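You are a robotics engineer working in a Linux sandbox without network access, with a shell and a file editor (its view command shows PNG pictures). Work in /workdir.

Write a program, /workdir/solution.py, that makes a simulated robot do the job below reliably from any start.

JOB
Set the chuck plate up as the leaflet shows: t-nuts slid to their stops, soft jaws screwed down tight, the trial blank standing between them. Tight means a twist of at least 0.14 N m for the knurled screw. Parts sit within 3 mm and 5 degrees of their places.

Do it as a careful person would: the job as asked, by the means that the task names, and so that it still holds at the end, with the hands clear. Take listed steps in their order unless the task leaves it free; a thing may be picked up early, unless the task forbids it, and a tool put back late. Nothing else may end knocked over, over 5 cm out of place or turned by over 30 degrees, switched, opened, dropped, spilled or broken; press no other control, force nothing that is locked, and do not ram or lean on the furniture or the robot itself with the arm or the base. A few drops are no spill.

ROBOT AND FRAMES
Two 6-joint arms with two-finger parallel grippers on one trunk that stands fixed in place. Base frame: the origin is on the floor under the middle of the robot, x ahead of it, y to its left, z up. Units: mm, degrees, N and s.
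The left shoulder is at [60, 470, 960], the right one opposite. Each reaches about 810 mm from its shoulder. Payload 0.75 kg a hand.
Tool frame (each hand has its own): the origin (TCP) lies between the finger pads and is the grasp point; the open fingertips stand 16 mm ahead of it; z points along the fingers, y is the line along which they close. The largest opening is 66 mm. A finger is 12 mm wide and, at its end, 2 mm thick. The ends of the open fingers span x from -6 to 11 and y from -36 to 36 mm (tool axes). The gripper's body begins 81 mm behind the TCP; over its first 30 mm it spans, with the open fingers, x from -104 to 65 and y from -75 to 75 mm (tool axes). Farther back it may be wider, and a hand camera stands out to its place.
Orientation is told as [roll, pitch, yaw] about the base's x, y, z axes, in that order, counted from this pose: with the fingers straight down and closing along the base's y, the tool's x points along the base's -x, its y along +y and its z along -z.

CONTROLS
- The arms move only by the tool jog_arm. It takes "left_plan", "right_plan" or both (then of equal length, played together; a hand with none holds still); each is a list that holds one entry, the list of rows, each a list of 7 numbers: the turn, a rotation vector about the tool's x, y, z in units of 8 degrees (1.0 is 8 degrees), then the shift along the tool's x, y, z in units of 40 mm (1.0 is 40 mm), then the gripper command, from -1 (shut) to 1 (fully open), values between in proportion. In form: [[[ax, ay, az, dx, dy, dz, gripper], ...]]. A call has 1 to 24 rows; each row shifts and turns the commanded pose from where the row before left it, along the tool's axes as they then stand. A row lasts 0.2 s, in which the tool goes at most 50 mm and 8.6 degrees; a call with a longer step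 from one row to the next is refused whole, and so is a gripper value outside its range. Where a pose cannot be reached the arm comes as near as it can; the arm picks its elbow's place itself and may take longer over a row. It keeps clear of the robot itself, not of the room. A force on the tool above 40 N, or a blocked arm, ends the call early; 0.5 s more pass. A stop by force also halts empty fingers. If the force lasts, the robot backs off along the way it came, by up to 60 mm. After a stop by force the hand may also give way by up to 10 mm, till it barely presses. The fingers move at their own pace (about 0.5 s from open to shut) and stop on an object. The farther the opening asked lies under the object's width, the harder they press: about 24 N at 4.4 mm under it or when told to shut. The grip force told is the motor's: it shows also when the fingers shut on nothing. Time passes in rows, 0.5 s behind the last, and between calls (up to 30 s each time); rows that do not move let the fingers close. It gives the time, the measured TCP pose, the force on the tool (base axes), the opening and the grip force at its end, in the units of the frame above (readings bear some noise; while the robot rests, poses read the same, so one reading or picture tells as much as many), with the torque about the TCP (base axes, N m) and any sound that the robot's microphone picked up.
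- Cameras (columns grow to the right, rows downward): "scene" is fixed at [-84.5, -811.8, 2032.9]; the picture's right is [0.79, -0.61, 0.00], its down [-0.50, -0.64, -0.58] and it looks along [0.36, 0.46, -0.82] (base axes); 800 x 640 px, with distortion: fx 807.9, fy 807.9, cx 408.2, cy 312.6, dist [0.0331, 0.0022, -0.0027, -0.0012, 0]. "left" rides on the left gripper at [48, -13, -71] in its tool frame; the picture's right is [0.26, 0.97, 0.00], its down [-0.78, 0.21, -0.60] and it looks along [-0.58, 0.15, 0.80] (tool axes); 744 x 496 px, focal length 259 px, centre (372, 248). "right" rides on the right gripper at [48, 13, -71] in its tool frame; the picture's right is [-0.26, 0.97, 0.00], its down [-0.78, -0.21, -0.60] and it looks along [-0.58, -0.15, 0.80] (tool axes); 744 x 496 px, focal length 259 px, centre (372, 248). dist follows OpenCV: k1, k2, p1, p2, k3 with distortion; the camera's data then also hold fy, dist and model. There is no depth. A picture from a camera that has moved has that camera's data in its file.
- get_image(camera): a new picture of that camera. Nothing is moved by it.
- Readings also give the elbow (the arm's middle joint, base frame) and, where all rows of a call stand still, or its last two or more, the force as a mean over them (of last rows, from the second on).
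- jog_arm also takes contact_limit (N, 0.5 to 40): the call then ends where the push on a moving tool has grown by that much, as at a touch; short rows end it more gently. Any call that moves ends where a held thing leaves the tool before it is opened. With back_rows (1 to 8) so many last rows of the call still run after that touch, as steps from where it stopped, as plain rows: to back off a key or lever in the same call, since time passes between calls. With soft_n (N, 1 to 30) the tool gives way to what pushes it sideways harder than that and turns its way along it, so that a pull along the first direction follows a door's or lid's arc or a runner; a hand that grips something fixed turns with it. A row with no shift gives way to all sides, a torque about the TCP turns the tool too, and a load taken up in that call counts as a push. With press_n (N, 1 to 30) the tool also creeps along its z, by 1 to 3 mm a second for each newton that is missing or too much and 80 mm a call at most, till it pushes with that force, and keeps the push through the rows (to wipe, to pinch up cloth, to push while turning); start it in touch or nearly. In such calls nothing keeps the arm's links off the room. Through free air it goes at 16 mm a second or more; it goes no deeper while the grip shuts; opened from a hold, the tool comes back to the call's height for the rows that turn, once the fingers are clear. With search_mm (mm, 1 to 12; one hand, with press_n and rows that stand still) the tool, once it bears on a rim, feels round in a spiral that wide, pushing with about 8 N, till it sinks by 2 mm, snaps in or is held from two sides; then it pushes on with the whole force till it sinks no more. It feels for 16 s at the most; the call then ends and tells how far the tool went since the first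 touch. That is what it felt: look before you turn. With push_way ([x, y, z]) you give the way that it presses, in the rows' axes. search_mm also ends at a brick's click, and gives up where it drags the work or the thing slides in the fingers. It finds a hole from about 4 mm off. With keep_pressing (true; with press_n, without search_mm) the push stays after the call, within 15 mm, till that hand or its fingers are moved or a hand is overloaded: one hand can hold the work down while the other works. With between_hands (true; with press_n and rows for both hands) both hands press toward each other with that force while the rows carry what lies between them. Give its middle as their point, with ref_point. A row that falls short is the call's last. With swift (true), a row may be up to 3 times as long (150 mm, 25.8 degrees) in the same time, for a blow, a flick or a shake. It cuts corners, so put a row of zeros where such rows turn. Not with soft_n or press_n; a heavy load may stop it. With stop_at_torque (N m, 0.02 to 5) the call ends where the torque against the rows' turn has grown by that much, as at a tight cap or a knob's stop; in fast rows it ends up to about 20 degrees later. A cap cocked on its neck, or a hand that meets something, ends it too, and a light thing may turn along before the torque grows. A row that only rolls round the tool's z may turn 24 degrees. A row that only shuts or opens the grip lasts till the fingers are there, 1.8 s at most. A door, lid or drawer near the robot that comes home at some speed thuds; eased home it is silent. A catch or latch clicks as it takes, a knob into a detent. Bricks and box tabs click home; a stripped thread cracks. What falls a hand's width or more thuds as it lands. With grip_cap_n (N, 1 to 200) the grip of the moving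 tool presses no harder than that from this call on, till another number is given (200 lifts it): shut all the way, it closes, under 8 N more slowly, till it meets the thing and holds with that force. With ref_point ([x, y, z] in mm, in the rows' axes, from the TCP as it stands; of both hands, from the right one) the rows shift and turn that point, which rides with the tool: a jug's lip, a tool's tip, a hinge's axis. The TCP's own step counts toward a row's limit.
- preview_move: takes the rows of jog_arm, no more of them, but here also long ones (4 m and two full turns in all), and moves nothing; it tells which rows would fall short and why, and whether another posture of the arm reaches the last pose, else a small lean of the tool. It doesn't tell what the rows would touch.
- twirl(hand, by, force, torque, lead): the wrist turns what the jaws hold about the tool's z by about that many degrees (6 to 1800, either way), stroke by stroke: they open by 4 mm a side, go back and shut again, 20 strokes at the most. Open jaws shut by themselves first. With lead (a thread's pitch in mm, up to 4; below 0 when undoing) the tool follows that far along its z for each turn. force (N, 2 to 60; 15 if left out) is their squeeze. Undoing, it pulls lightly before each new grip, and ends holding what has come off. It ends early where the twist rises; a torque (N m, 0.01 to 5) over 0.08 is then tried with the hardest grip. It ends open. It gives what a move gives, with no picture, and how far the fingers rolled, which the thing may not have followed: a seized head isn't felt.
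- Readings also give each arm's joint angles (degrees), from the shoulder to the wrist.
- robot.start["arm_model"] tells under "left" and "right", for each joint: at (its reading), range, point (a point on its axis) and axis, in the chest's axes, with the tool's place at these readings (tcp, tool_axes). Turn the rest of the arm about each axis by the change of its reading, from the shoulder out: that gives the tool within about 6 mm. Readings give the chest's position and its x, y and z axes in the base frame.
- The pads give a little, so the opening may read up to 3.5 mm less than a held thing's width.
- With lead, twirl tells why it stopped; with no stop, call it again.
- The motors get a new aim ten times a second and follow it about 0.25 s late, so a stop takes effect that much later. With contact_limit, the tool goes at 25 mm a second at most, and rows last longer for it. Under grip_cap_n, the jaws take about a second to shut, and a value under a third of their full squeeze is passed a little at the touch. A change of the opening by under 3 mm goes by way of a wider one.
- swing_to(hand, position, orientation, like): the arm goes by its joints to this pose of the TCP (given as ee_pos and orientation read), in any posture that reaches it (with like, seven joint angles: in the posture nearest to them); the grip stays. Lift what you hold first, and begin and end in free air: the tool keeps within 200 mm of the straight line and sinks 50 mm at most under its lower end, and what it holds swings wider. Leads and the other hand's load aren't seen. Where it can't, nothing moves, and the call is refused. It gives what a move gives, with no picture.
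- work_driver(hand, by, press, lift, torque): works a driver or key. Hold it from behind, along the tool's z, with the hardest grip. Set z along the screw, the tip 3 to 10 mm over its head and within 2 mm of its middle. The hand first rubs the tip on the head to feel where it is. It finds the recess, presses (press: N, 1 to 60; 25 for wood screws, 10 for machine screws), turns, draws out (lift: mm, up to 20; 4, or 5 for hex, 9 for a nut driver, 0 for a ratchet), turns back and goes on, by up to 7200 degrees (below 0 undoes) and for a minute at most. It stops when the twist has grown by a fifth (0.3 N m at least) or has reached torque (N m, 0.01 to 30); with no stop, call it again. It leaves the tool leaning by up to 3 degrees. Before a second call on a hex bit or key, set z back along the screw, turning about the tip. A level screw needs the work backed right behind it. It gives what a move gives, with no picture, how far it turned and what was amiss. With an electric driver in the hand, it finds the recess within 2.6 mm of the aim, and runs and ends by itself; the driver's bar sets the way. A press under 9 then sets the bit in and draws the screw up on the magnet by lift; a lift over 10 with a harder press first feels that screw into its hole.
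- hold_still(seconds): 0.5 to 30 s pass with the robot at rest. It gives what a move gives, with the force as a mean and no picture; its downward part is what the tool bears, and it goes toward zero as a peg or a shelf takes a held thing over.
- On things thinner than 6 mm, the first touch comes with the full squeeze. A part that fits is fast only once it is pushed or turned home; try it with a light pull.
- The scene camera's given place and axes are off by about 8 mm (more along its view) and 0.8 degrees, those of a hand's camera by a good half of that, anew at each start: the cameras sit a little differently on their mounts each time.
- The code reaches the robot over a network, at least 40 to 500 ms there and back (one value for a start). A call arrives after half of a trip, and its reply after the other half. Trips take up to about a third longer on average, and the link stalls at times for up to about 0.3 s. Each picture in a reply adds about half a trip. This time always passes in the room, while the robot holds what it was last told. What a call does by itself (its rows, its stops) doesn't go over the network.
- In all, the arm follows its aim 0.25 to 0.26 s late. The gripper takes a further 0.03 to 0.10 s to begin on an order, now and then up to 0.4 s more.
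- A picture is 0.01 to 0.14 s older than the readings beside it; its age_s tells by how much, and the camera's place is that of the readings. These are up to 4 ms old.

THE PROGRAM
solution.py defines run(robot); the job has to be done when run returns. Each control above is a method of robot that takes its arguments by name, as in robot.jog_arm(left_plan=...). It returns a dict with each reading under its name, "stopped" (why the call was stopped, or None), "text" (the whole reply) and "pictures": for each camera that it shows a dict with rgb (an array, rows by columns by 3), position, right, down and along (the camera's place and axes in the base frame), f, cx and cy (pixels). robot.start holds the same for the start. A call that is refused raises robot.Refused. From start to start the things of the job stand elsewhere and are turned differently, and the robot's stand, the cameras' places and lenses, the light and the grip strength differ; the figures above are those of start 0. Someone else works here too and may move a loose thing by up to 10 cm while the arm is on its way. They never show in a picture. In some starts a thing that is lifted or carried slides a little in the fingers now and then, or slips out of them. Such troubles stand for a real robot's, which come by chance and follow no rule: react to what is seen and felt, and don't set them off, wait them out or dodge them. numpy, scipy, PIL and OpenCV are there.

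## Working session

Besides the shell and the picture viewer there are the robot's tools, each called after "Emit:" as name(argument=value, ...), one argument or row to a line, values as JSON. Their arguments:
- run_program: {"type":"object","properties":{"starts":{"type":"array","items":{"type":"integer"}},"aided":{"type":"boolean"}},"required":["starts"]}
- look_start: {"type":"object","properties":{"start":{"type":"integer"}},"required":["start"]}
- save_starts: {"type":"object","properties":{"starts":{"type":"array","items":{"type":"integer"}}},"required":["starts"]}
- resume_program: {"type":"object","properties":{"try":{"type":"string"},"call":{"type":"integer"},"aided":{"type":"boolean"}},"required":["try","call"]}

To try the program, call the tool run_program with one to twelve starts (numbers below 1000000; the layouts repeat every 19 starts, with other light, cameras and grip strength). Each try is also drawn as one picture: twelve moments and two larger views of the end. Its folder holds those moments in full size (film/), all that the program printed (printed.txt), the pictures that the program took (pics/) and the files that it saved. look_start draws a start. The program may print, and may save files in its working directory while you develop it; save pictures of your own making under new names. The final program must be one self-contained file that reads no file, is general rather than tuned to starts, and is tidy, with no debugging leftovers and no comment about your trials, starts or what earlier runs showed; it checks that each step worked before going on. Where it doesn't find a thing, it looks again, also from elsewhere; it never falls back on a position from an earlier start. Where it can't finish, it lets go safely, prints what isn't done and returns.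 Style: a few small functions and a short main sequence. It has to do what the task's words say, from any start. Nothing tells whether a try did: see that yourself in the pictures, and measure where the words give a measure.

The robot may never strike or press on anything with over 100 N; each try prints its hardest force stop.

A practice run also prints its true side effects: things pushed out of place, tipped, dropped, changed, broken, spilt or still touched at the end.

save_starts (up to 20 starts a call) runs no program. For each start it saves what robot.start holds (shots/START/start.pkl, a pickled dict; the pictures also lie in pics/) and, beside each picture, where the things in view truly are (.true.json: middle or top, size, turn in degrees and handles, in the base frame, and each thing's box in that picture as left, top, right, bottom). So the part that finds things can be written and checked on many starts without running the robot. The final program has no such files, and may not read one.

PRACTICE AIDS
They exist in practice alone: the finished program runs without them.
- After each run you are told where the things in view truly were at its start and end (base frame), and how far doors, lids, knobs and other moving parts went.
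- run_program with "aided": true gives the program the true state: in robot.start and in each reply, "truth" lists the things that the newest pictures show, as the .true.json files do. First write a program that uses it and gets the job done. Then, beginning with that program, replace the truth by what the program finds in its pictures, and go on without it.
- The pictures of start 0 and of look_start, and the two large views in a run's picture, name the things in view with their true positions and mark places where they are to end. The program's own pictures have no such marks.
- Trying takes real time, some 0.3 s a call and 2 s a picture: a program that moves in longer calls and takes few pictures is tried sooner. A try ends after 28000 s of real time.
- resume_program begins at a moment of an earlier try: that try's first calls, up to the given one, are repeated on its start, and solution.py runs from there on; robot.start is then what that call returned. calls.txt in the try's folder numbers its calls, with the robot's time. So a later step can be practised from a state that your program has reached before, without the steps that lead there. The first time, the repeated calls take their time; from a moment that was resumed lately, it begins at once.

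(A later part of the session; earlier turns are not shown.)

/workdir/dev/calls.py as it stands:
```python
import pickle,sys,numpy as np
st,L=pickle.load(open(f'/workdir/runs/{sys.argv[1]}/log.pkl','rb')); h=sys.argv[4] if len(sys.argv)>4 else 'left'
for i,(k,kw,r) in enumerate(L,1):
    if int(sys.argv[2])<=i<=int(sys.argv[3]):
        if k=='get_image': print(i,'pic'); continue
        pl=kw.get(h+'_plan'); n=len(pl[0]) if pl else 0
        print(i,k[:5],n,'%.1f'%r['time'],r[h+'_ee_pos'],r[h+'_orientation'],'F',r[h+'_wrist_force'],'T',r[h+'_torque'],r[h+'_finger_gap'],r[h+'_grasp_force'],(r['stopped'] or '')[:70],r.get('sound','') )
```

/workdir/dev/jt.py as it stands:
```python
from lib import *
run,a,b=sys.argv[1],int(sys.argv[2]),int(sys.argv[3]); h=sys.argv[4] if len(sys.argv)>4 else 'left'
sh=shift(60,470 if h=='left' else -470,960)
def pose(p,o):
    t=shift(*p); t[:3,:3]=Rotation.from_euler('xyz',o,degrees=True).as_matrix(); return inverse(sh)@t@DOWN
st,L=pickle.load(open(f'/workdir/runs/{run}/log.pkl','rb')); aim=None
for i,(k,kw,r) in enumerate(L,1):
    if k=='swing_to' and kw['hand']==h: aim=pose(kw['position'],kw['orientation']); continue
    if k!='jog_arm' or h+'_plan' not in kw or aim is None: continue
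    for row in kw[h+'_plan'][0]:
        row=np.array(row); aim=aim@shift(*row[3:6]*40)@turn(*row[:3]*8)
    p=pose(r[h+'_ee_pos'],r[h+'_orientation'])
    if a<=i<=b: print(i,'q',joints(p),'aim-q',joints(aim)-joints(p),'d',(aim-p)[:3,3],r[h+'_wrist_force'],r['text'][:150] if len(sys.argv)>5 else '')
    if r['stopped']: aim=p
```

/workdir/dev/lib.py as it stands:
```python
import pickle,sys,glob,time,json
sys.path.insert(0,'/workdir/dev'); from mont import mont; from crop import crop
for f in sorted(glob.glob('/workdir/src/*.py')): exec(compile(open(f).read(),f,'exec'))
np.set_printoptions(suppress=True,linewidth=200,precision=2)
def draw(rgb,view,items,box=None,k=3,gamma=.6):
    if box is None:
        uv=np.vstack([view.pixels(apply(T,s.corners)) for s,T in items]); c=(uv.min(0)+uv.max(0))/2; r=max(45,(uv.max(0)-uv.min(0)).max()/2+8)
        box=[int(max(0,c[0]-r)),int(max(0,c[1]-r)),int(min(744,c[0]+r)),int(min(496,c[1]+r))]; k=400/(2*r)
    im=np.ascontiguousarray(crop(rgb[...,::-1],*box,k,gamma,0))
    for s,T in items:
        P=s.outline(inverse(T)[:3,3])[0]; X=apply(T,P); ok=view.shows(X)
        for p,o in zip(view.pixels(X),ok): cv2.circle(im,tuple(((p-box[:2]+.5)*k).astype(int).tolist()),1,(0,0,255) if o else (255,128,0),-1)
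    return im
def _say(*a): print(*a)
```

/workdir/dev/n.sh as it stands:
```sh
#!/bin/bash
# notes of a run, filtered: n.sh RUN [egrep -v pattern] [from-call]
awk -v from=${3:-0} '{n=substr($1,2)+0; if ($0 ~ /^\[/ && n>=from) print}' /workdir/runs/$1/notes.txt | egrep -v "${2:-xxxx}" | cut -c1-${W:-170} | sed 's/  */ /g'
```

```bash
cd /workdir; cat src/h_plate.py src/i_fitting.py
```

```text
# ---------------------------------------------------------------- bringing the plate within reach

RAIL_GRIP = 80, 15      # where the fingers take a rail, in the frame of its slot
GYRATION = 92.0         # how far from its middle the plate's friction acts


def plate_lookouts(bench, arm, pose):
    """Poses near the given one from which the camera sees the plate's rings, the best first."""
    rings, options = apply(bench.plate.pose, RINGS), []
    blockers = [(finger_shape(arm.gap), np.eye(4))] + ([(arm.thing.kind.shape, arm.hold)] if arm.thing else [])
    tops = [thing.top() for thing in bench.fitted.values()]
    pose = shift(z=max(max(tops + [RAIL]) + 12 - arm.lowest(pose), 0)) @ pose
    for offset in itertools.product(range(-160, 161, 40), range(-160, 161, 40), (0, 30)):
        there = shift(*offset) @ pose
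        if arm.overreach(there) > 0:
            continue
        camera = there @ arm.model.mount()
        local = apply(inverse(camera), rings)
        sharp = (abs(local[:, :2]) < local[:, 2:] * (1.35, 0.9)).all(1) & (np.linalg.norm(local, axis=1) < 230)
        sharp &= unit(camera[:3, 3] - rings)[:, 2] > 0.55
        for shape, at in ([(shape, there @ at) for shape, at in blockers]
                          + [(thing.kind.shape, thing.pose) for thing in bench.fitted.values()]):
            sharp &= ~shape.hides(apply(inverse(at), rings), (inverse(at) @ camera)[:3, 3])
        over_work = arm.thing is not None and apart(there, bench.plate.pose) < PLATE_RADIUS + 10
        options.append((sharp.sum() - np.linalg.norm(offset) / 45 - over_work, there))
    options.sort(key=lambda each: -each[0])
    return [there for _, there in options]


def measure_plate(bench, arm, pose, limit=15):
    """Measure the plate from near a pose of the tool, and the fitted parts with it."""
    tried = []
    for there in plate_lookouts(bench, arm, pose):
        if len(tried) < 5 and all(np.linalg.norm(there - each) > 45 for each in tried):
            tried.append(there)
            go(bench, arm, there)
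            view, before = arm.view(), bench.plate.pose
            for thing in bench.fitted.values():
                view.cover(thing.kind.shape, inverse(arm.camera) @ thing.pose)
            if track_plate(arm, view, bench.plate, min(limit * 2 ** (len(tried) - 1), 110)):
                for thing in bench.fitted.values():
                    thing.pose = bench.plate.pose @ inverse(before) @ thing.pose
                _say('plate',untwist(inverse(before)@bench.plate.pose)[[0,1,5]],'tries',len(tried),'from',(there-pose)[:3,3],bench.plate.pose[:2,3],'%.1f'%yaw_of(bench.plate.pose),[(t['centre'][:2],t['yaw']) for t in _R.truth if 'plate' in t['name']])
                return
    raise Trouble("the plate could not be measured")


def dragged(plate, point, step):
    """The plate's pose after a point on it has been dragged by a short step."""
    lever = (point - plate[:3, 3]) * LEVEL
    angle = np.degrees(np.cross(lever, step)[2] / (GYRATION ** 2 + lever @ lever))
    return shift(*point + step * LEVEL) @ turn(z=angle) @ shift(*-point) @ plate


def pull_on(arm, plate, grip, aside):
    """The direction of a pull that is this angle off the line to the shoulder, and the plate's pose 5 mm on."""
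    point = (plate @ grip @ TIPS)[:3, 3]
    way = apply(turn(z=aside), unit((arm.shoulder[:3, 3] - point) * LEVEL))
    lever = (point - plate[:3, 3]) * LEVEL
    return way, dragged(plate, point, 5 * (way + np.cross(np.cross(lever, way), lever) / GYRATION ** 2))


def rail_grip(arm, plate, number):
    """The tool's pose in the plate's frame on a slot's nearer rail, leaning only as far as reach demands."""
    slot = plate @ turn(z=120 * number)
    side = np.sign((inverse(slot) @ arm.shoulder)[1, 3])
    spot = slot @ shift(RAIL_GRIP[0], side * RAIL_GRIP[1])
    away = heading_to(arm, spot)
    lean = np.degrees(np.arcsin(np.clip((apart(spot, arm.shoulder) + 6 - REACH) / 215, 0, 1)))
    pose = flat(*spot[:2, 3], FACE + 3 + 0.22 * lean, away) @ turn(y=-lean) @ turn(z=wrap(yaw_of(spot) - away, 180))
    return inverse(plate) @ pose @ DOWN @ inverse(TIPS), lean


def farthest_seat(arm, plate):
    seats = [plate @ turn(z=120 * number) @ shift(SEAT) for number in range(3)]
    return max(seats, key=lambda pose: apart(pose, arm.shoulder))


def in_the_way(things, plate):
    """The things too close to the plate at a pose."""
    return {thing for thing in things if apart(thing.pose, plate) < PLATE_RADIUS + 9 + thing.kind.radius}


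def in_front(things, plate):
    """The things too close to the mouths of its slots."""
    return {thing for thing in things for mouth in mouths(plate)
            if apart(thing.pose, mouth.pose) < mouth.kind.radius + thing.kind.radius}


def pulls_from(bench, plate):
    """The pulls on a rail that the plate allows at a pose: cost, slot, angle aside and the poses on the way."""
    for number, aside in itertools.product(range(3), (0, -17, 17)):
        grip, lean = rail_grip(bench.left, plate, number)
        poses = [plate]
        while lean < 30 and len(poses) < 24:
            way, after = pull_on(bench.left, poses[-1], grip, aside)
            inside, along_rail = bench.inset(after[:2, 3]), way @ (after @ turn(z=120 * number))[:3, 0]
            if abs(along_rail) > 0.64 or inside < 70 or in_the_way(bench.blocks, after):
                break
            poses = poses + [after]
            if len(poses) % 2 == 0:
                cost = 1 + (len(poses) + abs(aside) + max(100 - inside, 0)) / 30 + (lean / 22) ** 3
                yield cost, number, aside, poses


def plan_pulls(bench):
    """The easiest row of pulls that brings the plate within reach, and the loose parts to be cleared for it."""
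    arm = bench.left
    screws = [thing for thing in bench.loose if thing.kind is SCREW]
    movable = [thing for thing in bench.loose if thing.kind is not SCREW]
    seat = farthest_seat(arm, bench.plate.pose)
    limit = apart(seat, arm.shoulder) - arm.overreach(tool_pose(*seat[:2, 3], 855, heading_to(arm, seat)))

    def excess(plate):
        return apart(farthest_seat(arm, plate), arm.shoulder) - limit

    plans, finished = [(0.0, [], bench.plate.pose, set())], []
    for _ in range(6):
        longer = []
        for cost, pulls, plate, cleared in plans:
            if excess(plate) < (-9 if pulls else -2) and not in_front(screws, plate):
                cleared = cleared | in_front(movable, plate)
                finished.append((cost + len(cleared), pulls, cleared))
                continue
            for more, number, aside, poses in pulls_from(bench, plate):
                swept = set().union(*(in_the_way(movable, pose) for pose in poses[1::2]))
                longer.append((cost + more, pulls + [(number, aside, poses)], poses[-1], cleared | swept))
        plans = sorted(longer, key=lambda plan: plan[0] + len(plan[3]) + max(excess(plan[2]) + 9, 0) / 25)[:25]
    if not finished:
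        raise Trouble("there is no way to bring the plate within reach")
    return min(finished, key=lambda plan: plan[0])[1:]


def pull_plate(bench, number, aside, distance):
    """Take a rail and draw the plate along, with no more force than it needs."""
    arm, plate = bench.left, bench.plate
    measure_plate(bench, arm, shift(z=40) @ plate.pose @ rail_grip(arm, plate.pose, number)[0])
    grip, start, force = rail_grip(arm, plate.pose, number)[0], plate.pose, 16.0
    arm.grip(27)
    go(bench, arm, drawn_in(arm, shift(z=30) @ start @ grip))
    arm.settle(shift(z=19) @ start @ grip, 1.2)
    arm.settle(start @ grip, 1.5)
    arm.grip(0)
    _say('rail gap',arm.gap,untwist(inverse(start@grip)@arm.pose),'lean',rail_grip(arm, plate.pose, number)[1])
    arm.watched, crept = None, 0.0
    while 9 < arm.gap < 25 and apart(plate.pose, start) < distance - 2 and force < 30 and crept < 4.5:
        way, after = pull_on(arm, plate.pose, grip, aside)
        arm.move(after @ grip, step=6, force=force * way + (0, 0, -4 - 1.5 * max(crept, 0)))
        crept = (arm.pose - start @ grip)[2, 3]
        before, point = plate.pose, (plate.pose @ grip @ TIPS)[:3, 3]
        plate.pose = dragged(before, point, (arm.pose @ TIPS)[:3, 3] - point)
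        force += np.clip(4 - apart(plate.pose, before), -2, 3)
        _say('pull %.1f next F %.0f gap %.1f z %.1f'%(apart(plate.pose,start),force,arm.gap,(arm.pose@TIPS)[2,3]),arm.force,untwist(inverse(plate.pose@grip)@arm.pose)[3:])
    release(arm, 11)
    arm.grip(66)


def bring_plate_near(bench):
    """Slide the plate until the left hand stands upright over all three screws, clearing its way first."""
    arm = bench.left
    for _ in range(16):
        bench.check_time()
        find_lost(bench)
        pulls, cleared = plan_pulls(bench)
        _say('PLAN',[(n,a,p[-1][:2,3].round()) for n,a,p in pulls],[(t.kind.name,t.pose[:2,3].round()) for t in cleared])
        if cleared:
            nearest = min(cleared, key=lambda thing: apart(thing.pose, bench.plate.pose))
            way = [Thing(PLATE, pose) for _, _, poses in pulls for pose in poses]
            relay(bench, nearest, lambda grip: True, way + (mouths(way[-1].pose) if way else []))
        elif pulls:
            number, aside, poses = pulls[0]
            pull_plate(bench, number, aside, apart(poses[0], poses[-1]))
            over_plate = tool_pose(*bench.plate.pose[:2, 3], 830, heading_to(arm, bench.plate.pose), 10)
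            measure_plate(bench, arm, over_plate, 35)
        else:
            return
    raise Trouble("the plate could not be brought within reach")


# ---------------------------------------------------------------- fitting the parts

def seat(bench, kind, number):
    """Where a part belongs."""
    if kind is BLANK:
        return bench.slot(0, 0, RAIL)
    return bench.slot(number, SEAT, {NUT: FACE, JAW: RAIL, SCREW: RAIL + JAW.height - 29}[kind])


def entry(bench, kind, number):
    """Where a part is lined up before it goes to its seat."""
    if kind is NUT:
        return bench.slot(number, MOUTH, FACE + 4)
    return shift(z={JAW: 16, SCREW: 33, BLANK: 38}[kind]) @ seat(bench, kind, number)


def best_turn(bench, kind, number, grip):
    """The handiest of the turns about its own axis with which a part held so can go to its seat."""
    arm, options = bench.left, []
    for angle in range(0, 360, kind.period or 15):
        poses = [place(bench, kind, number) @ turn(z=angle) @ grip for place in (entry, seat)]
        if all(arm.reaches(pose, kind) and bench.room(apply(pose, HAND_BODY)) > 8 for pose in poses):
            cost = abs(arm.model.joints_for(poses[0])[5]) + 4 * max(arm.overreach(poses[0]) + 30, 0)
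            options.append((cost, angle))
    return turn(z=min(options)[1]) if options else None


def feed(arm, start, way, length, guided=0):
    """Feed the held part from a pose along a direction, in short steps until it is guided.

    Where it catches it is moved round in circles, but not a nut or a screw that has yet to enter.
    """
    def tool(distance, aside=0):
        return shift(*(way * distance + aside)) @ start @ inverse(arm.hold)

    def progress():
        return (arm.pose @ arm.hold - start)[:3, 3] @ way

    across, catches, force = np.linalg.svd(way[None])[2][1:], 0, 0.0
    while catches < 4:
        before = progress()
        target = min(before + (3.5 if before < guided else 8), length + 2)
        arm.move(tool(target), step=3, force=force * way)
        _say('feed %.1f of %.1f (%.1f) F %.1f'%(progress(),target,length,force),(arm.pose@arm.hold-start)[:3,3]-way*progress(),arm.force)
        if progress() > length - 2.5:
            return True
        if progress() > before + 1.2:
            continue
        if force < (1 if way[2] else 6):
            force += 2.0
            continue
        if progress() < guided and (catches or arm.thing.kind in (NUT, SCREW)):
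            break
        catches, force, target = catches + 1, 0.0 if way[2] else 2.0, progress() + 2.5
        ring = circle(0.8 + catches, 10) @ across
        arm.move(*[tool(target, aside) for aside in ring], tool(target), step=4, force=force * way)
    return False


def line_up(bench, kind, number):
    """Bring the held part over where it enters; gives the part's pose for entering."""
    arm = bench.left
    spin = best_turn(bench, kind, number, inverse(arm.hold))
    if spin is None:
        raise Trouble(f"the {kind.name} is held so that it cannot reach its place")
    measure_plate(bench, arm, entry(bench, kind, number) @ spin @ inverse(arm.hold))
    start = entry(bench, kind, number) @ spin
    go(bench, arm, drawn_in(arm, shift(z=10) @ start @ inverse(arm.hold)))
    view = arm.view()
    if kind is SCREW:
        jaw = bench.fitted[JAW, number]
        pose, score = fit_pose(view, JAW.shape, inverse(arm.camera) @ jaw.pose, (2, 1, 0.3, 0.2, 0.2, 1))
        _say('jaw',untwist(inverse(jaw.pose)@arm.camera@pose),score)
        if score > 0.6:
            start[:2, 3] = (arm.camera @ pose)[:2, 3]
    return start


def nudge_inward(bench, number):
    """Push what the left hand grips along its slot until the nut is at its stop."""
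    arm, inward = bench.left, -bench.slot(number)[:3, 0]
    for _ in range(4):
        before = arm.pose
        arm.move(shift(*2 * inward) @ before, step=1, force=6 * inward)
        _say('nudge',(arm.pose - before)[:3, 3] @ inward,arm.force)
        if (arm.pose - before)[:3, 3] @ inward < 1.5:
            break


def slide_home(bench, number):
    arm, inward = bench.left, -bench.slot(number)[:3, 0]
    inside = arm.pose @ arm.hold
    return feed(arm, inside, inward, (bench.slot(number) - inside)[:3, 3] @ inward)


def slide_nut(bench, number, start):
    """Set the nut on the plate's face and slide it into its slot; if it sticks, draw it out again."""
    arm, inward = bench.left, -bench.slot(number)[:3, 0]
    start = shift(*2 * inward + (0, 0, -4)) @ start
    arm.move(shift(z=-2) @ start @ inverse(arm.hold), step=2)
    if feed(arm, shift(z=-1.5) @ start, inward, 16, 7) and slide_home(bench, number):
        return True
    inside = arm.pose @ arm.hold
    if not feed(arm, inside, -inward, (inside - start)[:3, 3] @ inward + 5):
        raise Trouble("the t-nut is stuck in its slot")
    return False


def lower(bench, kind, number, start):
    depth = (start - seat(bench, kind, number))[2, 3] - (THREAD if kind is SCREW else 0)
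    return feed(bench.left, start, np.array([0, 0, -1.0]), depth, 9)


def in_slot(bench, thing, pose):
    """Whether the part, at that pose, is a nut with its flange under the rails."""
    places = [(inverse(bench.slot(number, 0)) @ pose)[:3, 3] for number in range(3)]
    under_rails = any(0 < x < MOUTH - 3 and abs(y) < 5 and z < 5 for x, y, z in places)
    return thing.kind is NUT and pose[2, 2] > 0.97 and under_rails


def enter(bench, kind, number, start):
    """Try the held part at its entrance and then a little to each side; tells whether it went to its seat."""
    arm = bench.left
    asides = [(0, side) for side in (-1.5, 1.5, -3, 3)] if kind is NUT else circle(1.6, 6)[[0, 3, 1, 4, 2, 5]]
    for aside in (0, 0), *asides:
        there = start @ shift(*aside)
        arm.settle(there @ inverse(arm.hold))
        _say('lined up',(arm.pose@arm.hold-there)[:3,3],aside)
        if slide_nut(bench, number, there) if kind is NUT else lower(bench, kind, number, there):
            return True
        _say('NOT IN')
        arm.move(shift(z=2) @ there @ inverse(arm.hold), step=6)
        arm.view()
    return False


def insert(bench, kind, number):
    """Bring the held part to its seat."""
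    arm = bench.left
    if in_slot(bench, arm.thing, arm.pose @ arm.hold):
        seated = slide_home(bench, number)
    else:
        seated = any(enter(bench, kind, number, line_up(bench, kind, number)) for _ in range(2))
    if not seated:
        raise Trouble(f"the {kind.name} does not go in")


def is_seated(bench, kind, number, pose):
    """Whether a part at that pose is in its seat; a screw may still have to be turned in."""
    off = inverse(seat(bench, kind, number)) @ pose
    return (np.hypot(*off[:2, 3]) < 3 and -3 < off[2, 3] < 3 + THREAD * (kind is SCREW) and off[2, 2] > 0.99
            and (not kind.period or abs(wrap(yaw_of(off), kind.period)) < 4))


def fit(bench, kind, number):
    """Take a part of a kind and leave it in its seat."""
    def suits(grip):
        return best_turn(bench, kind, number, grip) is not None

    arm = bench.left
    bench.check_time()
    find_lost(bench)
    for thing in bench.loose:
        if thing.kind is kind and is_seated(bench, kind, number, thing.pose):
            bench.loose.remove(thing)
            bench.fitted[kind, number] = thing
            return
    started = [thing for thing in bench.loose if in_slot(bench, thing, thing.pose)]
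    if not started:
        fetch(bench, kind, suits)
    elif not pick(bench, arm, started[0], suits):
        raise Trouble("the t-nut cannot be gripped in its slot")
    insert(bench, kind, number)
    if kind in (NUT, JAW):
        nudge_inward(bench, number)
    _say('FIT',kind.name,number)
    arm.thing.pose = shift(z=THREAD * (kind is SCREW)) @ seat(bench, kind, number)
    bench.fitted[kind, number] = arm.thing
    release(arm, arm.width)


def confirm(bench, kind, number):
    """See that a fitted part is in its seat, from up to three sides; if not, count it as lost."""
    arm, thing = bench.left, bench.fitted[kind, number]
    for side in 0, -45, 45:
        near = not side and apart(arm.pose, thing.pose) < 30
        view = arm.view() if near else look_down(bench, arm, thing.pose, side, 0, thing.top() + 25)
        view, camera = snapshot(bench, arm, view, arm.q)
        seen, score = fit_pose(view, kind.shape, inverse(camera) @ thing.pose, (2, 2, 1.5, 1, 1, 2),
                               reaches=(7, 4, 3, 2, 2))
        _say('INSPECT',kind.name,untwist(inverse(thing.pose) @ camera @ seen),'%.2f'%score)
        if score > 0.55 and is_seated(bench, kind, number, camera @ seen):
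            if kind is SCREW:
                thing.pose[:2, 3] = (camera @ seen)[:2, 3]
            return
    bench.lost.append(bench.fitted.pop((kind, number)))
    raise Trouble(f"the {kind.name} is not in its seat")


# ---------------------------------------------------------------- tightening

def grip_head(bench, number, roll, press=0):
    """Grip a fitted screw's head anew with the wrist at a given roll, the fingertips pressing on the jaw if asked."""
    arm, screw = bench.left, bench.fitted[SCREW, number].pose

    def over_jaw(height):
        z = RAIL + JAW.height + height + TIPS[2, 3]
        return flat(*screw[:2, 3], z, yaw_of(arm.pose @ DOWN)) @ DOWN @ shift(-1.2)
    arm.grip(30)
    arm.resync()
    arm.move(over_jaw(13.5), step=8)
    arm.roll(roll - arm.q[5])
    arm.settle(over_jaw(5), 1.2)
    if press:
        arm.move(over_jaw(-1.5), step=2, force=(0, 0, -press))
    arm.grip(0)
    if abs(arm.gap - HEAD[0]) > 3.5:
        raise Trouble("the fingers missed the screw's head")


def run_in(bench, number):
    """One stroke on a screw; tells whether it met resistance."""
    arm = bench.left
    grip_head(bench, number, -155)
    arm.move(shift(z=-1) @ arm.pose)
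    try:
        arm.roll(310, 13.5, stop_at_torque=0.1)
    except Stopped:
        return True
    return False


def wring(arm, peaks):
    """Turn a screw slowly until the pads have slipped on its knurls that often; gives the twist that it has borne."""
    start, torques = arm.pose, []
    while len(torques) < 20 and apart(arm.pose, start) < 3 and sum(torque > TIGHT for torque in torques) < peaks:
        arm.roll(6, 3.1)
        torques.append(arm.torque)
    _say('wring',torques,(arm.pose-start)[:3,3],'%.1f'%((arm.pose@TIPS)[2,3]-816),arm.force,[(t['centre'],t['yaw']) for t in _R.truth if 'knurled' in t['name'] and np.hypot(*(t['centre'][:2]-start[:2,3]))<30])
    return np.mean(sorted(torques)[-3:]) - WRIST_FRICTION


def tighten(bench, number):
    """Screw a jaw down, with its nut at the stop."""
    arm = bench.left
    for _ in range(10):
        resists = run_in(bench, number)
        _say('stroke q5 %.0f'%arm.q[5],arm.torque,arm.gap,(arm.pose@TIPS-bench.fitted[SCREW,number].pose)[:3,3]-(0,0,29),arm.reply['stopped'])
        if not resists:
            continue
        grip_head(bench, number, 0)
        arm.roll(-60, 12)
        nudge_inward(bench, number)
        arm.move(arm.pose)
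        bench.fitted[SCREW, number].pose[:2, 3] = seat(bench, SCREW, number)[:2, 3]
        if wring(arm, 2) < TIGHT / 2:
            continue
        twists = []
        for _ in range(2):
            grip_head(bench, number, -70, press=4)
            twists.append(wring(arm, 7))
        if max(twists) >= TIGHT:
            release(arm, 14)
            bench.fitted[SCREW, number].pose = seat(bench, SCREW, number)
            return
    raise Trouble("the screw does not become tight")


# ---------------------------------------------------------------- the job

def take_stock(bench):
    """Find the plate and the parts; where some are missing, look again from other places."""
    if bench.plate is None:
        survey(bench, bench.left)
    for arm in bench.right, bench.left, bench.right:
        if len(bench.loose) < len(PARTS) or not arm.surveys:
            survey(bench, arm)
    for t in bench.things(): _say(t.kind.name,t.pose[:3,3],'%.0f'%yaw_of(t.pose))


def place(bench, kind, number):
    """Have a part in its seat, with the one that it sits on."""
    if (kind, number) not in bench.fitted:
        if kind in (JAW, SCREW):
            place(bench, NUT if kind is JAW else JAW, number)
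        fit(bench, kind, number)
    confirm(bench, kind, number)


def set_part(bench, kind, number):
    place(bench, kind, number)
    if kind is SCREW:
        tighten(bench, number)


def recover(bench):
    """After a mishap: empty and lift both hands, and note what they have lost or left in a slot."""
    for arm in bench.left, bench.right:
        thing = arm.thing
        if thing and (arm.has_lost() or in_slot(bench, thing, arm.pose @ arm.hold)):
            thing.pose, arm.thing = arm.pose @ arm.hold, None
            _say('DROPPED',thing.kind.name,thing.pose[:3,3])
            bench.lost.append(thing)
        if arm.thing:
            put_down(bench, arm, lambda grip: True)
        elif arm.lowest(arm.pose) < 845:
            release(arm, arm.gap)


def withdraw(bench):
    """Leave the work with empty hands."""
    recover(bench)
    park(bench.left)
    park(bench.right)


def persist(bench, step, *arguments):
    """Do a step, starting it again after each mishap."""
    for attempt in range(12):
        try:
            if attempt:
                recover(bench)
            return step(bench, *arguments)
        except Trouble as trouble:
            _say('TROUBLE',trouble)
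            print(f"Mishap: {trouble}.")
            last = trouble
    raise last


PARTS = [(kind, number) for kind in (NUT, JAW, SCREW) for number in range(3)] + [(BLANK, 0)]


def run(robot):
    bench, to_do = Bench(robot), list(PARTS)
    try:
        persist(bench, take_stock)
        persist(bench, bring_plate_near)
        while to_do:
            persist(bench, set_part, *to_do[0])
            to_do.pop(0)
    except Exception as trouble:
        _say(_tb.format_exc())
        print(f"Gave up: {trouble}. Not done:", ", ".join(f"{kind.name} {number + 1}" for kind, number in to_do))
    try:
        persist(bench, withdraw)
    except Trouble as trouble:
        print(f"The hands are not clear: {trouble}.")
```

```bash
cd /workdir/dev; W=200 ./n.sh 027_start6 'feed|hold|nudge|track|pull |found' 60 | cut -c1-210; echo; W=200 ./n.sh 027_start13 'feed|hold|nudge|track|pull ' 120 | cut -c1-210 | head -60
```

```text
[62 118s] rail gap 14.0 [ 0.02 0.86 0.32 -0.17 0.14 -0.02] lean 4.243746385306285
[99 176s] plate [-0.04 -1.24 -0.42] tries 1 from [-40. 0. 0.] [389.37 100.84] 96.7 [([399.0, 105.0], 97.0)]
[99 176s] PLAN [] []
[99 176s] ===== t-nut {'armed': 'plate', 'r': 129.00097764252791}
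[109 190s] at grip [-0.29 -0.04 0.44 0.02 -0.12 0.01]
[110 191s] gap 17.6 18
[111 191s] BIAS (0, 2.3)
[113 198s] LETGO t-nut [284.21 44.16 794.46] r 119
[115 202s] TROUBLE let go
[115 202s] DROPPED t-nut [284.02 44.34 795.16]
[135 258s] at grip [ 0.32 0.01 0.49 -0.06 0.06 0.07]
[136 260s] gap 17.6 18
[137 260s] BIAS (0, -2.3)
[141 270s] plate [ 1.01 -0.55 0.2 ] tries 1 from [40. 40. 24.] [389.8 101.91] 96.9 [([399.0, 105.0], 97.0)]
[148 279s] lined up [-0.22 -0.08 0.05] (0, 0)
[156 290s] NOT IN
[159 293s] lined up [-0.01 -0.81 -0.06] (0, -1.5)
[166 303s] NOT IN
[171 308s] lined up [ 0.07 0.06 -0.06] (0, 1.5)
[187 332s] FIT t-nut 1
[191 336s] INSPECT t-nut [-0.57 -0.35 0.21 -0.1 -0.11 0.31] 0.93
[191 336s] DONE t-nut
[191 336s] ===== soft jaw {'armed': 'tilt', 'r': 108.66612304082648}
[192 336s] INSPECT t-nut [-0.53 -0.36 0.18 -0.11 -0.04 0.26] 0.94
[203 356s] at grip [-0.42 0.13 -0.79 -0.02 -0.1 0.15]
[204 358s] gap 34.7 35
[208 364s] spot [347.97 -73.57 740. ] [0. 0. 1.] [0. 0. 1.] 0
[210 368s] down [ 0.25 1.37 -0.19]
[229 396s] at grip [ 0.01 0.57 -0.7 -0.13 0.12 0.1 ]
[230 397s] gap 34.7 35
[231 397s] BIAS (np.float64(-1.7140600217929771), np.float64(1.0305329891328365))
[234 404s] LETGO soft jaw [347.43 -68.53 786.9 ] r 176
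[238 411s] TROUBLE let go
[238 411s] DROPPED soft jaw [322.87 -62.45 809.81]
[243 417s] INSPECT t-nut [ 0.52 -0.14 -0.29 -0.23 0.15 0.45] 0.83
[259 443s] at grip [ 0.13 -0.11 0.37 0.02 0.07 0.06]
[260 445s] gap 34.7 35
[264 451s] spot [352.36 -80.69 740. ] [0. 0. 1.] [0. 0. 1.] 0
[266 455s] down [-0.98 0.1 0.05]
[281 479s] at grip [-0.37 -0.4 0.51 0.07 0.01 -0.01]
[282 480s] gap 34.7 35
[283 480s] BIAS (np.float64(-0.6589314265105672), np.float64(1.888335080211335))
[287 488s] plate [0.29 0.52 0.06] tries 1 from [0. 0. 8.] [389.25 102.14] 97.0 [([399.0, 105.0], 97.0)]
[292 494s] lined up [-0.28 -0.71 -0.29] (0, 0)
[296 500s] FIT soft jaw 1
[300 504s] INSPECT soft jaw [-0.95 -0.79 -1.11 0.11 0.02 0.7 ] 0.72
[300 504s] DONE soft jaw
[300 504s] ===== screw {'armed': 'tilt', 'r': 112.33821332462435}
[301 504s] INSPECT soft jaw [-0.99 -0.83 -1.07 0.1 -0.02 0.72] 0.74
[313 527s] at grip [ 0.25 0.14 0.16 -0.13 0.14 0.29]
[314 528s] gap 17.1 19
[315 528s] BIAS (np.float64(-0.3352110990653023), np.float64(-1.9717082743305188))
[318 535s] LETGO screw [321.07 329.95 819.42] r 238
[322 542s] TROUBLE let go
[322 542s] DROPPED screw [329.58 365.09 835.76]
[324 545s] INSPECT soft jaw [-0.06 -0.99 0.44 0.07 0.11 -0.09] 0.82
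[327 550s] HUNT 0.89 [319.56 277.57 749.35] [-0.98 -0. 0.18]
[331 563s] EXAMINE screw [('0.84', array([319., 278., 749.]), array([-1. , -0. , 0.1]))] [([327.0, 281.0, 748.0], 83)]
[335 573s] EXAMINE screw [('0.84', array([319., 278., 749.]), array([-1. , -0. , 0.1]))] [([327.0, 281.0, 748.0], 83)]
[342 588s] at grip [ 0.72 0.2 0.46 -0.1 -0.02 0.25]
[343 590s] gap 17.1 19
[343 590s] BIAS (np.float64(-0.2692977723755202), np.float64(-1.9817867468003671))
[347 599s] plate [-0.76 0.47 -0.15] tries 1 from [80. 80. 36.52] [388.88 101.32] 96.8 [([399.0, 105.0], 97.0)]
[348 601s] TROUBLE the left arm: left hand out of reach, approached as far as the arm can
[349 603s] TROUBLE the left arm: left hand out of reach, approached as far as the arm can
[350 605s] TROUBLE the left arm: left hand out of reach, approached as far as the arm can
[351 607s] TROUBLE the left arm: left hand out of reach, approached as far as the arm can
[352 609s] TROUBLE the left arm: left hand out of reach, approached as far as the arm can
[353 611s] TROUBLE the left arm: left hand out of reach, approached as far as the arm can
[354 613s] TROUBLE the left arm: left hand out of reach, approached as far as the arm can
[355 615s] TROUBLE the left arm: left hand out of reach, approached as far as the arm can
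[356 617s] TROUBLE the left arm: left hand out of reach, approached as far as the arm can
[357 619s] TROUBLE the left arm: left hand out of reach, approached as far as the arm can
[358 621s] TROUBLE the left arm: left hand out of reach, approached as far as the arm can
[358 621s] FAILED screw the left arm: left hand out of reach, approached as far as the arm can

[130 235s] FIT t-nut 1
[134 239s] INSPECT t-nut [-0.47 0.07 -0.28 0.24 0.05 0.02] 0.92
[134 239s] DONE t-nut
[134 239s] ===== soft jaw {'armed': 'tilt', 'r': 87.86614914122896}
[135 239s] INSPECT t-nut [-0.23 0. 0.03 0.2 -0.18 0.07] 0.90
[139 250s] found soft jaw [ 394.46 -104.6 740. ] 168.7 off 0.7 -0.0
[145 258s] HUNT 0.89 [351.68 -23.94 757.03] [-0. -0.03 1. ]
[150 273s] EXAMINE soft jaw [('1.00', array([350., -23., 757.]), array([-0., -0., 1.])), ('0.77', array([350., -23., 757.]), array([-0., 0., -1.]))] [([349.0, -21.0, 757.0], 0)]
[155 292s] found soft jaw [344.82 -21.91 740. ] 170.9 off 1.2 -0.3
[157 294s] found soft jaw [344.74 -21.78 740. ] 170.9 off 0.1 0.0
[161 300s] at grip [-0.18 0.6 0.88 -0.14 0.15 0.01]
[162 302s] gap 34.7 35
[163 302s] BIAS (np.float64(-1.2481611021247125), np.float64(-1.5627200207147864))
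[166 308s] LETGO soft jaw [336.12 -41.64 791.86] r 185
[170 316s] TROUBLE let go
[170 316s] DROPPED soft jaw [344.04 -21.44 809.46]
[175 323s] INSPECT t-nut [ 0.13 0.91 0. -0.14 -0.52 -0.11] 0.90
[178 327s] HUNT 0.98 [340.13 -3.12 761.27] [-0.12 0.05 -0.99]
[182 345s] EXAMINE soft jaw [('0.96', array([338., -2., 757.]), array([ 0., 0., -1.])), ('0.86', array([338., -2., 758.]), array([-0., 0., 1.]))] [([337.0, -1.0, 757.0], 180)]
[188 365s] EXAMINE soft jaw [('0.91', array([339., -4., 759.]), array([-0.1, -0. , -1. ])), ('0.86', array([338., -3., 757.]), array([-0., 0., 1.]))] [([337.0, -1.0, 757.0], 180)]
[198 389s] at grip [-0.52 0.02 0.31 -0.02 -0.23 -0.1 ]
[199 391s] gap 34.7 35
[203 405s] spot [332.48 -75.26 769.5 ] [-1. 0. 0.] [-1. 0. 0.] 55
[207 414s] spot [ 307.77 -236.06 769.5 ] [-1. 0. 0.] [-1. 0. 0.] 2
[209 419s] TROUBLE the right arm: stopped in row 8 (right hand): the force on the tool passed its limit at 41 N (the readings are from after the stop); the commanded pose is now the measured one
[209 419s] TROUBLE there is no place to put the soft jaw
[209 419s] TROUBLE there is no place to put the soft jaw
[209 419s] TROUBLE there is no place to put the soft jaw
[209 419s] TROUBLE there is no place to put the soft jaw
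[209 419s] TROUBLE there is no place to put the soft jaw
[209 419s] TROUBLE there is no place to put the soft jaw
[209 419s] TROUBLE there is no place to put the soft jaw
[209 419s] TROUBLE there is no place to put the soft jaw
[209 419s] TROUBLE there is no place to put the soft jaw
[209 419s] TROUBLE there is no place to put the soft jaw
[209 419s] FAILED soft jaw there is no place to put the soft jaw
```

```bash
cd /workdir/dev; python3 calls.py 027_start6 340 351 left | cut -c1-260; python3 jt.py 027_start6 343 351 left | cut -c1-220; echo; python3 calls.py 027_start13 203 209 right | cut -c1-260; python3 jt.py 027_start13 206 209 right | cut -c1-220; sed -n 1,200p n.sh; cat t9.py; cat replay.py | head -70
```

```text
340 jog_a 2 586.1 [326.7, 295.7, 778.9] [2.5, -15.1, -96.8] F [1.6, -0.3, -1.0] T [-0.02, 0.05, -0.01] 34.7 0.1  
341 jog_a 3 587.4 [328.8, 294.7, 762.4] [2.8, -15.0, -96.9] F [-2.1, 0.5, 1.0] T [-0.04, 0.09, -0.05] 34.7 0.0  
342 jog_a 2 588.5 [327.4, 295.8, 760.6] [2.6, -15.1, -97.0] F [1.1, -0.8, 1.2] T [-0.01, -0.04, -0.03] 34.7 0.1  
343 jog_a 2 589.9 [326.4, 296.6, 760.3] [2.4, -15.1, -96.6] F [1.6, -0.5, 4.1] T [-0.09, 0.07, -0.02] 17.1 33.5  
344 jog_a 3 591.9 [328.6, 296.4, 781.9] [2.8, -15.4, -96.5] F [-0.2, 0.3, -2.9] T [0.02, -0.06, 0.03] 17.1 32.9  
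345 jog_a 24 597.5 [402.2, 136.7, 891.7] [1.6, 62.2, -171.1] F [0.6, -0.4, 1.5] T [0.05, -0.01, 0.03] 16.9 32.8  
346 jog_a 2 598.6 [403.8, 132.3, 891.7] [2.9, 64.4, -172.7] F [1.2, 0.8, 1.3] T [0.04, -0.05, 0.05] 16.9 33.1  
347 pic
348 jog_a 7 601.4 [331.6, 59.2, 871.2] [4.4, 65.0, -171.3] F [-0.4, 2.5, 0.3] T [-0.01, 0.07, -0.07] 16.9 33.2  
349 jog_a 24 603.3 [331.7, 58.9, 871.2] [4.5, 65.0, -171.2] F [-0.9, 2.3, 1.5] T [-0.01, 0.04, -0.07] 16.9 32.8  
350 jog_a 24 605.2 [331.8, 58.7, 871.2] [4.5, 65.0, -171.1] F [-1.1, 2.6, 0.8] T [-0.05, 0.01, -0.07] 16.9 33.0  
351 jog_a 24 607.2 [331.7, 58.4, 871.4] [4.6, 65.1, -171.0] F [-0.6, 0.8, -0.2] T [0.0, 0.01, -0.07] 16.9 33.1  
343 q [-24.58  19.83 133.93 -36.36  23.31 104.92] aim-q [ 0.1  -0.01 -0.12 -0.1   0.13  0.07] d [ 0.75 -0.15  0.41] [1.6, -0.5, 4.1] 
344 q [-24.35  15.71 133.79 -32.1   26.55 100.16] aim-q [-0.2  -1.17 -0.79  0.33  0.02 -0.19] d [ 8.17 -4.48  8.99] [-0.2, 0.3, -2.9] 
345 q [-64.83  26.27 110.3   81.81  58.18  49.43] aim-q [ 0.02 -0.09 -0.07  0.73 -0.26 -0.07] d [ 1.08 -2.29  1.99] [0.6, -0.4, 1.5] 
346 q [-64.91  26.56 111.71  86.87  57.5   46.07] aim-q [ 0.02 -0.06 -0.01  0.98 -0.11 -0.53] d [ 1.15 -2.15  2.23] [1.2, 0.8, 1.3] 
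348 q [-77.87  35.51 100.08  77.34  66.89  46.79] aim-q [-1.49  0.91 -2.89 -0.82  1.79  0.95] d [ -7.74 -13.6    6.52] [-0.4, 2.5, 0.3] 
349 q [-77.87  35.55 100.01  77.34  66.89  46.79] aim-q [ 30.86  -3.45  -1.73 -58.3   -2.05  59.45] d [ 38.94 164.34 -68.19] [-0.9, 2.3, 1.5] 
350 q [-77.86  35.61  99.86  77.24  66.98  46.85] aim-q [ 59.42  12.28   0.4  -74.67  30.63  87.06] d [-42.45 344.16 -90.91] [-1.1, 2.6, 0.8] 
351 q [-77.91  35.66  99.8   77.3   67.07  46.79] aim-q [ 91.8   21.62  18.93 -64.13  61.95  87.85] d [-138.49  480.98   16.35] [-0.6, 0.8, -0.2] 

203 pic
204 jog_a 5 408.8 [316.4, -76.0, 854.4] [0.6, 46.9, 5.0] F [1.7, 0.3, -3.7] T [-0.03, -0.07, -0.03] 35.6 33.1  
205 jog_a 16 412.9 [301.8, -217.2, 812.8] [0.2, 47.1, -74.6] F [2.0, 0.9, -3.4] T [0.02, 0.05, 0.06] 35.6 33.3  
206 jog_a 2 414.1 [302.7, -218.5, 809.7] [0.4, 47.1, -74.6] F [0.7, -0.7, -0.6] T [0.05, 0.03, 0.04] 35.6 32.8  
207 pic
208 jog_a 7 417.0 [305.4, -209.9, 797.6] [2.8, 65.0, -72.9] F [-4.4, -4.7, 21.5] T [0.0, 0.18, 0.15] 34.7 32.8  
209 jog_a 9 419.4 [305.4, -207.9, 797.3] [2.5, 65.9, -73.0] F [-0.8, -0.3, 3.4] T [0.07, -0.02, -0.05] 34.7 33.0 stopped in row 8 (right hand): the force on the tool passed its limit  
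206 q [ 21.45  22.31 131.56  72.87  49.6   34.7 ] aim-q [-0.07 -0.31  0.27  0.77 -0.05 -0.05] d [0.8  0.42 1.75] [0.7, -0.7, -0.6] 
208 q [ 16.28  35.15 129.4   85.08  65.39  15.73] aim-q [-0.16  0.7  -0.33  0.38 -1.22 -0.77] d [ 3.56 -1.65 -6.64] [-4.4, -4.7, 21.5] 
209 q [ 16.39  35.86 128.94  85.35  66.26  15.51] aim-q [-0.28  2.47 -0.63  0.99 -2.48 -2.49] d [  4.06  -3.95 -19.23] [-0.8, -0.3, 3.4] 
#!/bin/bash
# notes of a run, filtered: n.sh RUN [egrep -v pattern] [from-call]
awk -v from=${3:-0} '{n=substr($1,2)+0; if ($0 ~ /^\[/ && n>=from) print}' /workdir/runs/$1/notes.txt | egrep -v "${2:-xxxx}" | cut -c1-${W:-170} | sed 's/  */ /g'
from lib import *
def load(run,n):
    st,L=pickle.load(open(f'/workdir/runs/{run}/log.pkl','rb')); d=pickle.load(open(f'/workdir/v/{run}_{n}.pkl','rb'))
    class R: start=st
    b=Bench(R); K={k.name:k for k in (NUT,JAW,SCREW,BLANK)}
    b.mat=d['mat']; b.plate=Thing(PLATE,d['plate']); b.loose=[Thing(K[k],p) for k,p in d['loose']]; b.blocks=[Thing(BLOCK,p) for p in d['blocks']]
    b.fitted={(K[k],i):Thing(K[k],p) for (k,i),p in d['fitted'].items()}; b.back=d['plate'][0,3]+200
    for a in b.left,b.right: a.model.state,a.model.spread,_=d['models'][a.name]
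    def view(i):
        (h,p),=L[i-1][2]['pictures'].items(); p=dict(p); p['rgb']=cv2.imdecode(np.frombuffer(p['rgb'],np.uint8),1); a=b.left if h=='left' else b.right
        q=joints(inverse(a.shoulder)@camera_pose(p)@inverse(a.model.nominal_mount)); v=View(p); v.cover(finger_shape(66),inverse(a.model.mount())); v.rgb=p['rgb']
        return a,v,q
    return b,view
def brief(k,f):
    out=[]
    for s,p in f:
        if all(apart(Thing(k,p).middle(),Thing(k,o).middle())>20 or p[2,:3]@o[2,:3]<.8 for _,o in out): out.append((s,p))
    return [('%.2f'%s,Thing(k,p).middle()[:3,3].round().tolist(),p[2,:3].round(1).tolist()) for s,p in out[:4]]
if __name__=='__main__':
    b,view=load('024_start16',349)
    t=time.time(); sh=snapshot(b,*view(349)); print(brief(JAW,likely_poses(b,[sh],JAW,shift(286,-3,780),150)),time.time()-t)
    for pair in (351,353),(357,359):
        t=time.time(); shots=[snapshot(b,*view(i)) for i in pair]; f=likely_poses(b,shots,JAW,shift(309,41,756),27); print(brief(JAW,f),time.time()-t)
    th=Thing(JAW,f[0][1]); b.loose.append(th)
    print([best_grip(b,a,th,leads_to(JAW,2))[0] for a in (b.left,b.right)])
    t=time.time(); print([(round(m),w.round(1)) for m,s,w in shoves(b,b.left,th)],time.time()-t)
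    b,view=load('024_start10',330)
    for i in 330,332,334:
        t=time.time(); a,v,q=view(i); n=len(b.loose); read_shots(b,a,[(v,q)]); print(i,[(t.kind.name,t.pose[:2,3]) for t in b.loose[n:]],time.time()-t); del b.loose[n:]
        print(brief(JAW,likely_poses(b,[snapshot(b,a,v,q)],JAW,shift(346,-53,740),150)),time.time()-t)
    for s,e in ((362,421),(293,27)),((300,-50),(520,180)),((414,400),(414,10)): print(way_round(b,np.array(s,float),np.array(e,float),148).round().tolist())
# replay.py SRC RUN call... : pickles the bench before these calls
import sys,glob,pickle,copy
for f in sorted(glob.glob(f'/workdir/{sys.argv[1]}/*.py')): exec(compile(open(f).read(),f,'exec'))
st,L=pickle.load(open(f'/workdir/runs/{sys.argv[2]}/log.pkl','rb')); at=[int(a) for a in sys.argv[3:]]
def _say(*a): pass
class Rb:
    start=st; n=0; truth=[]
    def __getattr__(s,k):
        def call(**kw):
            K,_,rep=L[s.n]; assert K==k,(s.n,K,k); s.n+=1; rep=dict(rep)
            if s.n in at:
                d=dict(mat=B.mat,plate=B.plate.pose,loose=[(t.kind.name,t.pose) for t in B.loose],blocks=[t.pose for t in B.blocks],fitted={(k.name,n):t.pose for (k,n),t in B.fitted.items()},
                   models={a.name:(a.model.state,a.model.spread,a.gap) for a in (B.left,B.right)})
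                pickle.dump(d,open(f'/workdir/v/{sys.argv[2]}_{s.n}.pkl','wb'))
                if s.n==max(at): sys.exit()
            if rep.get('pictures'): rep['pictures']={c:{**p,'rgb':cv2.imdecode(np.frombuffer(p['rgb'],np.uint8),1)} for c,p in rep['pictures'].items()}
            return rep
        return call
_i=Bench.__init__
def bi(s,r):
    global B; B=s; _i(s,r)
Bench.__init__=bi
_R=Rb(); run(_R)
```

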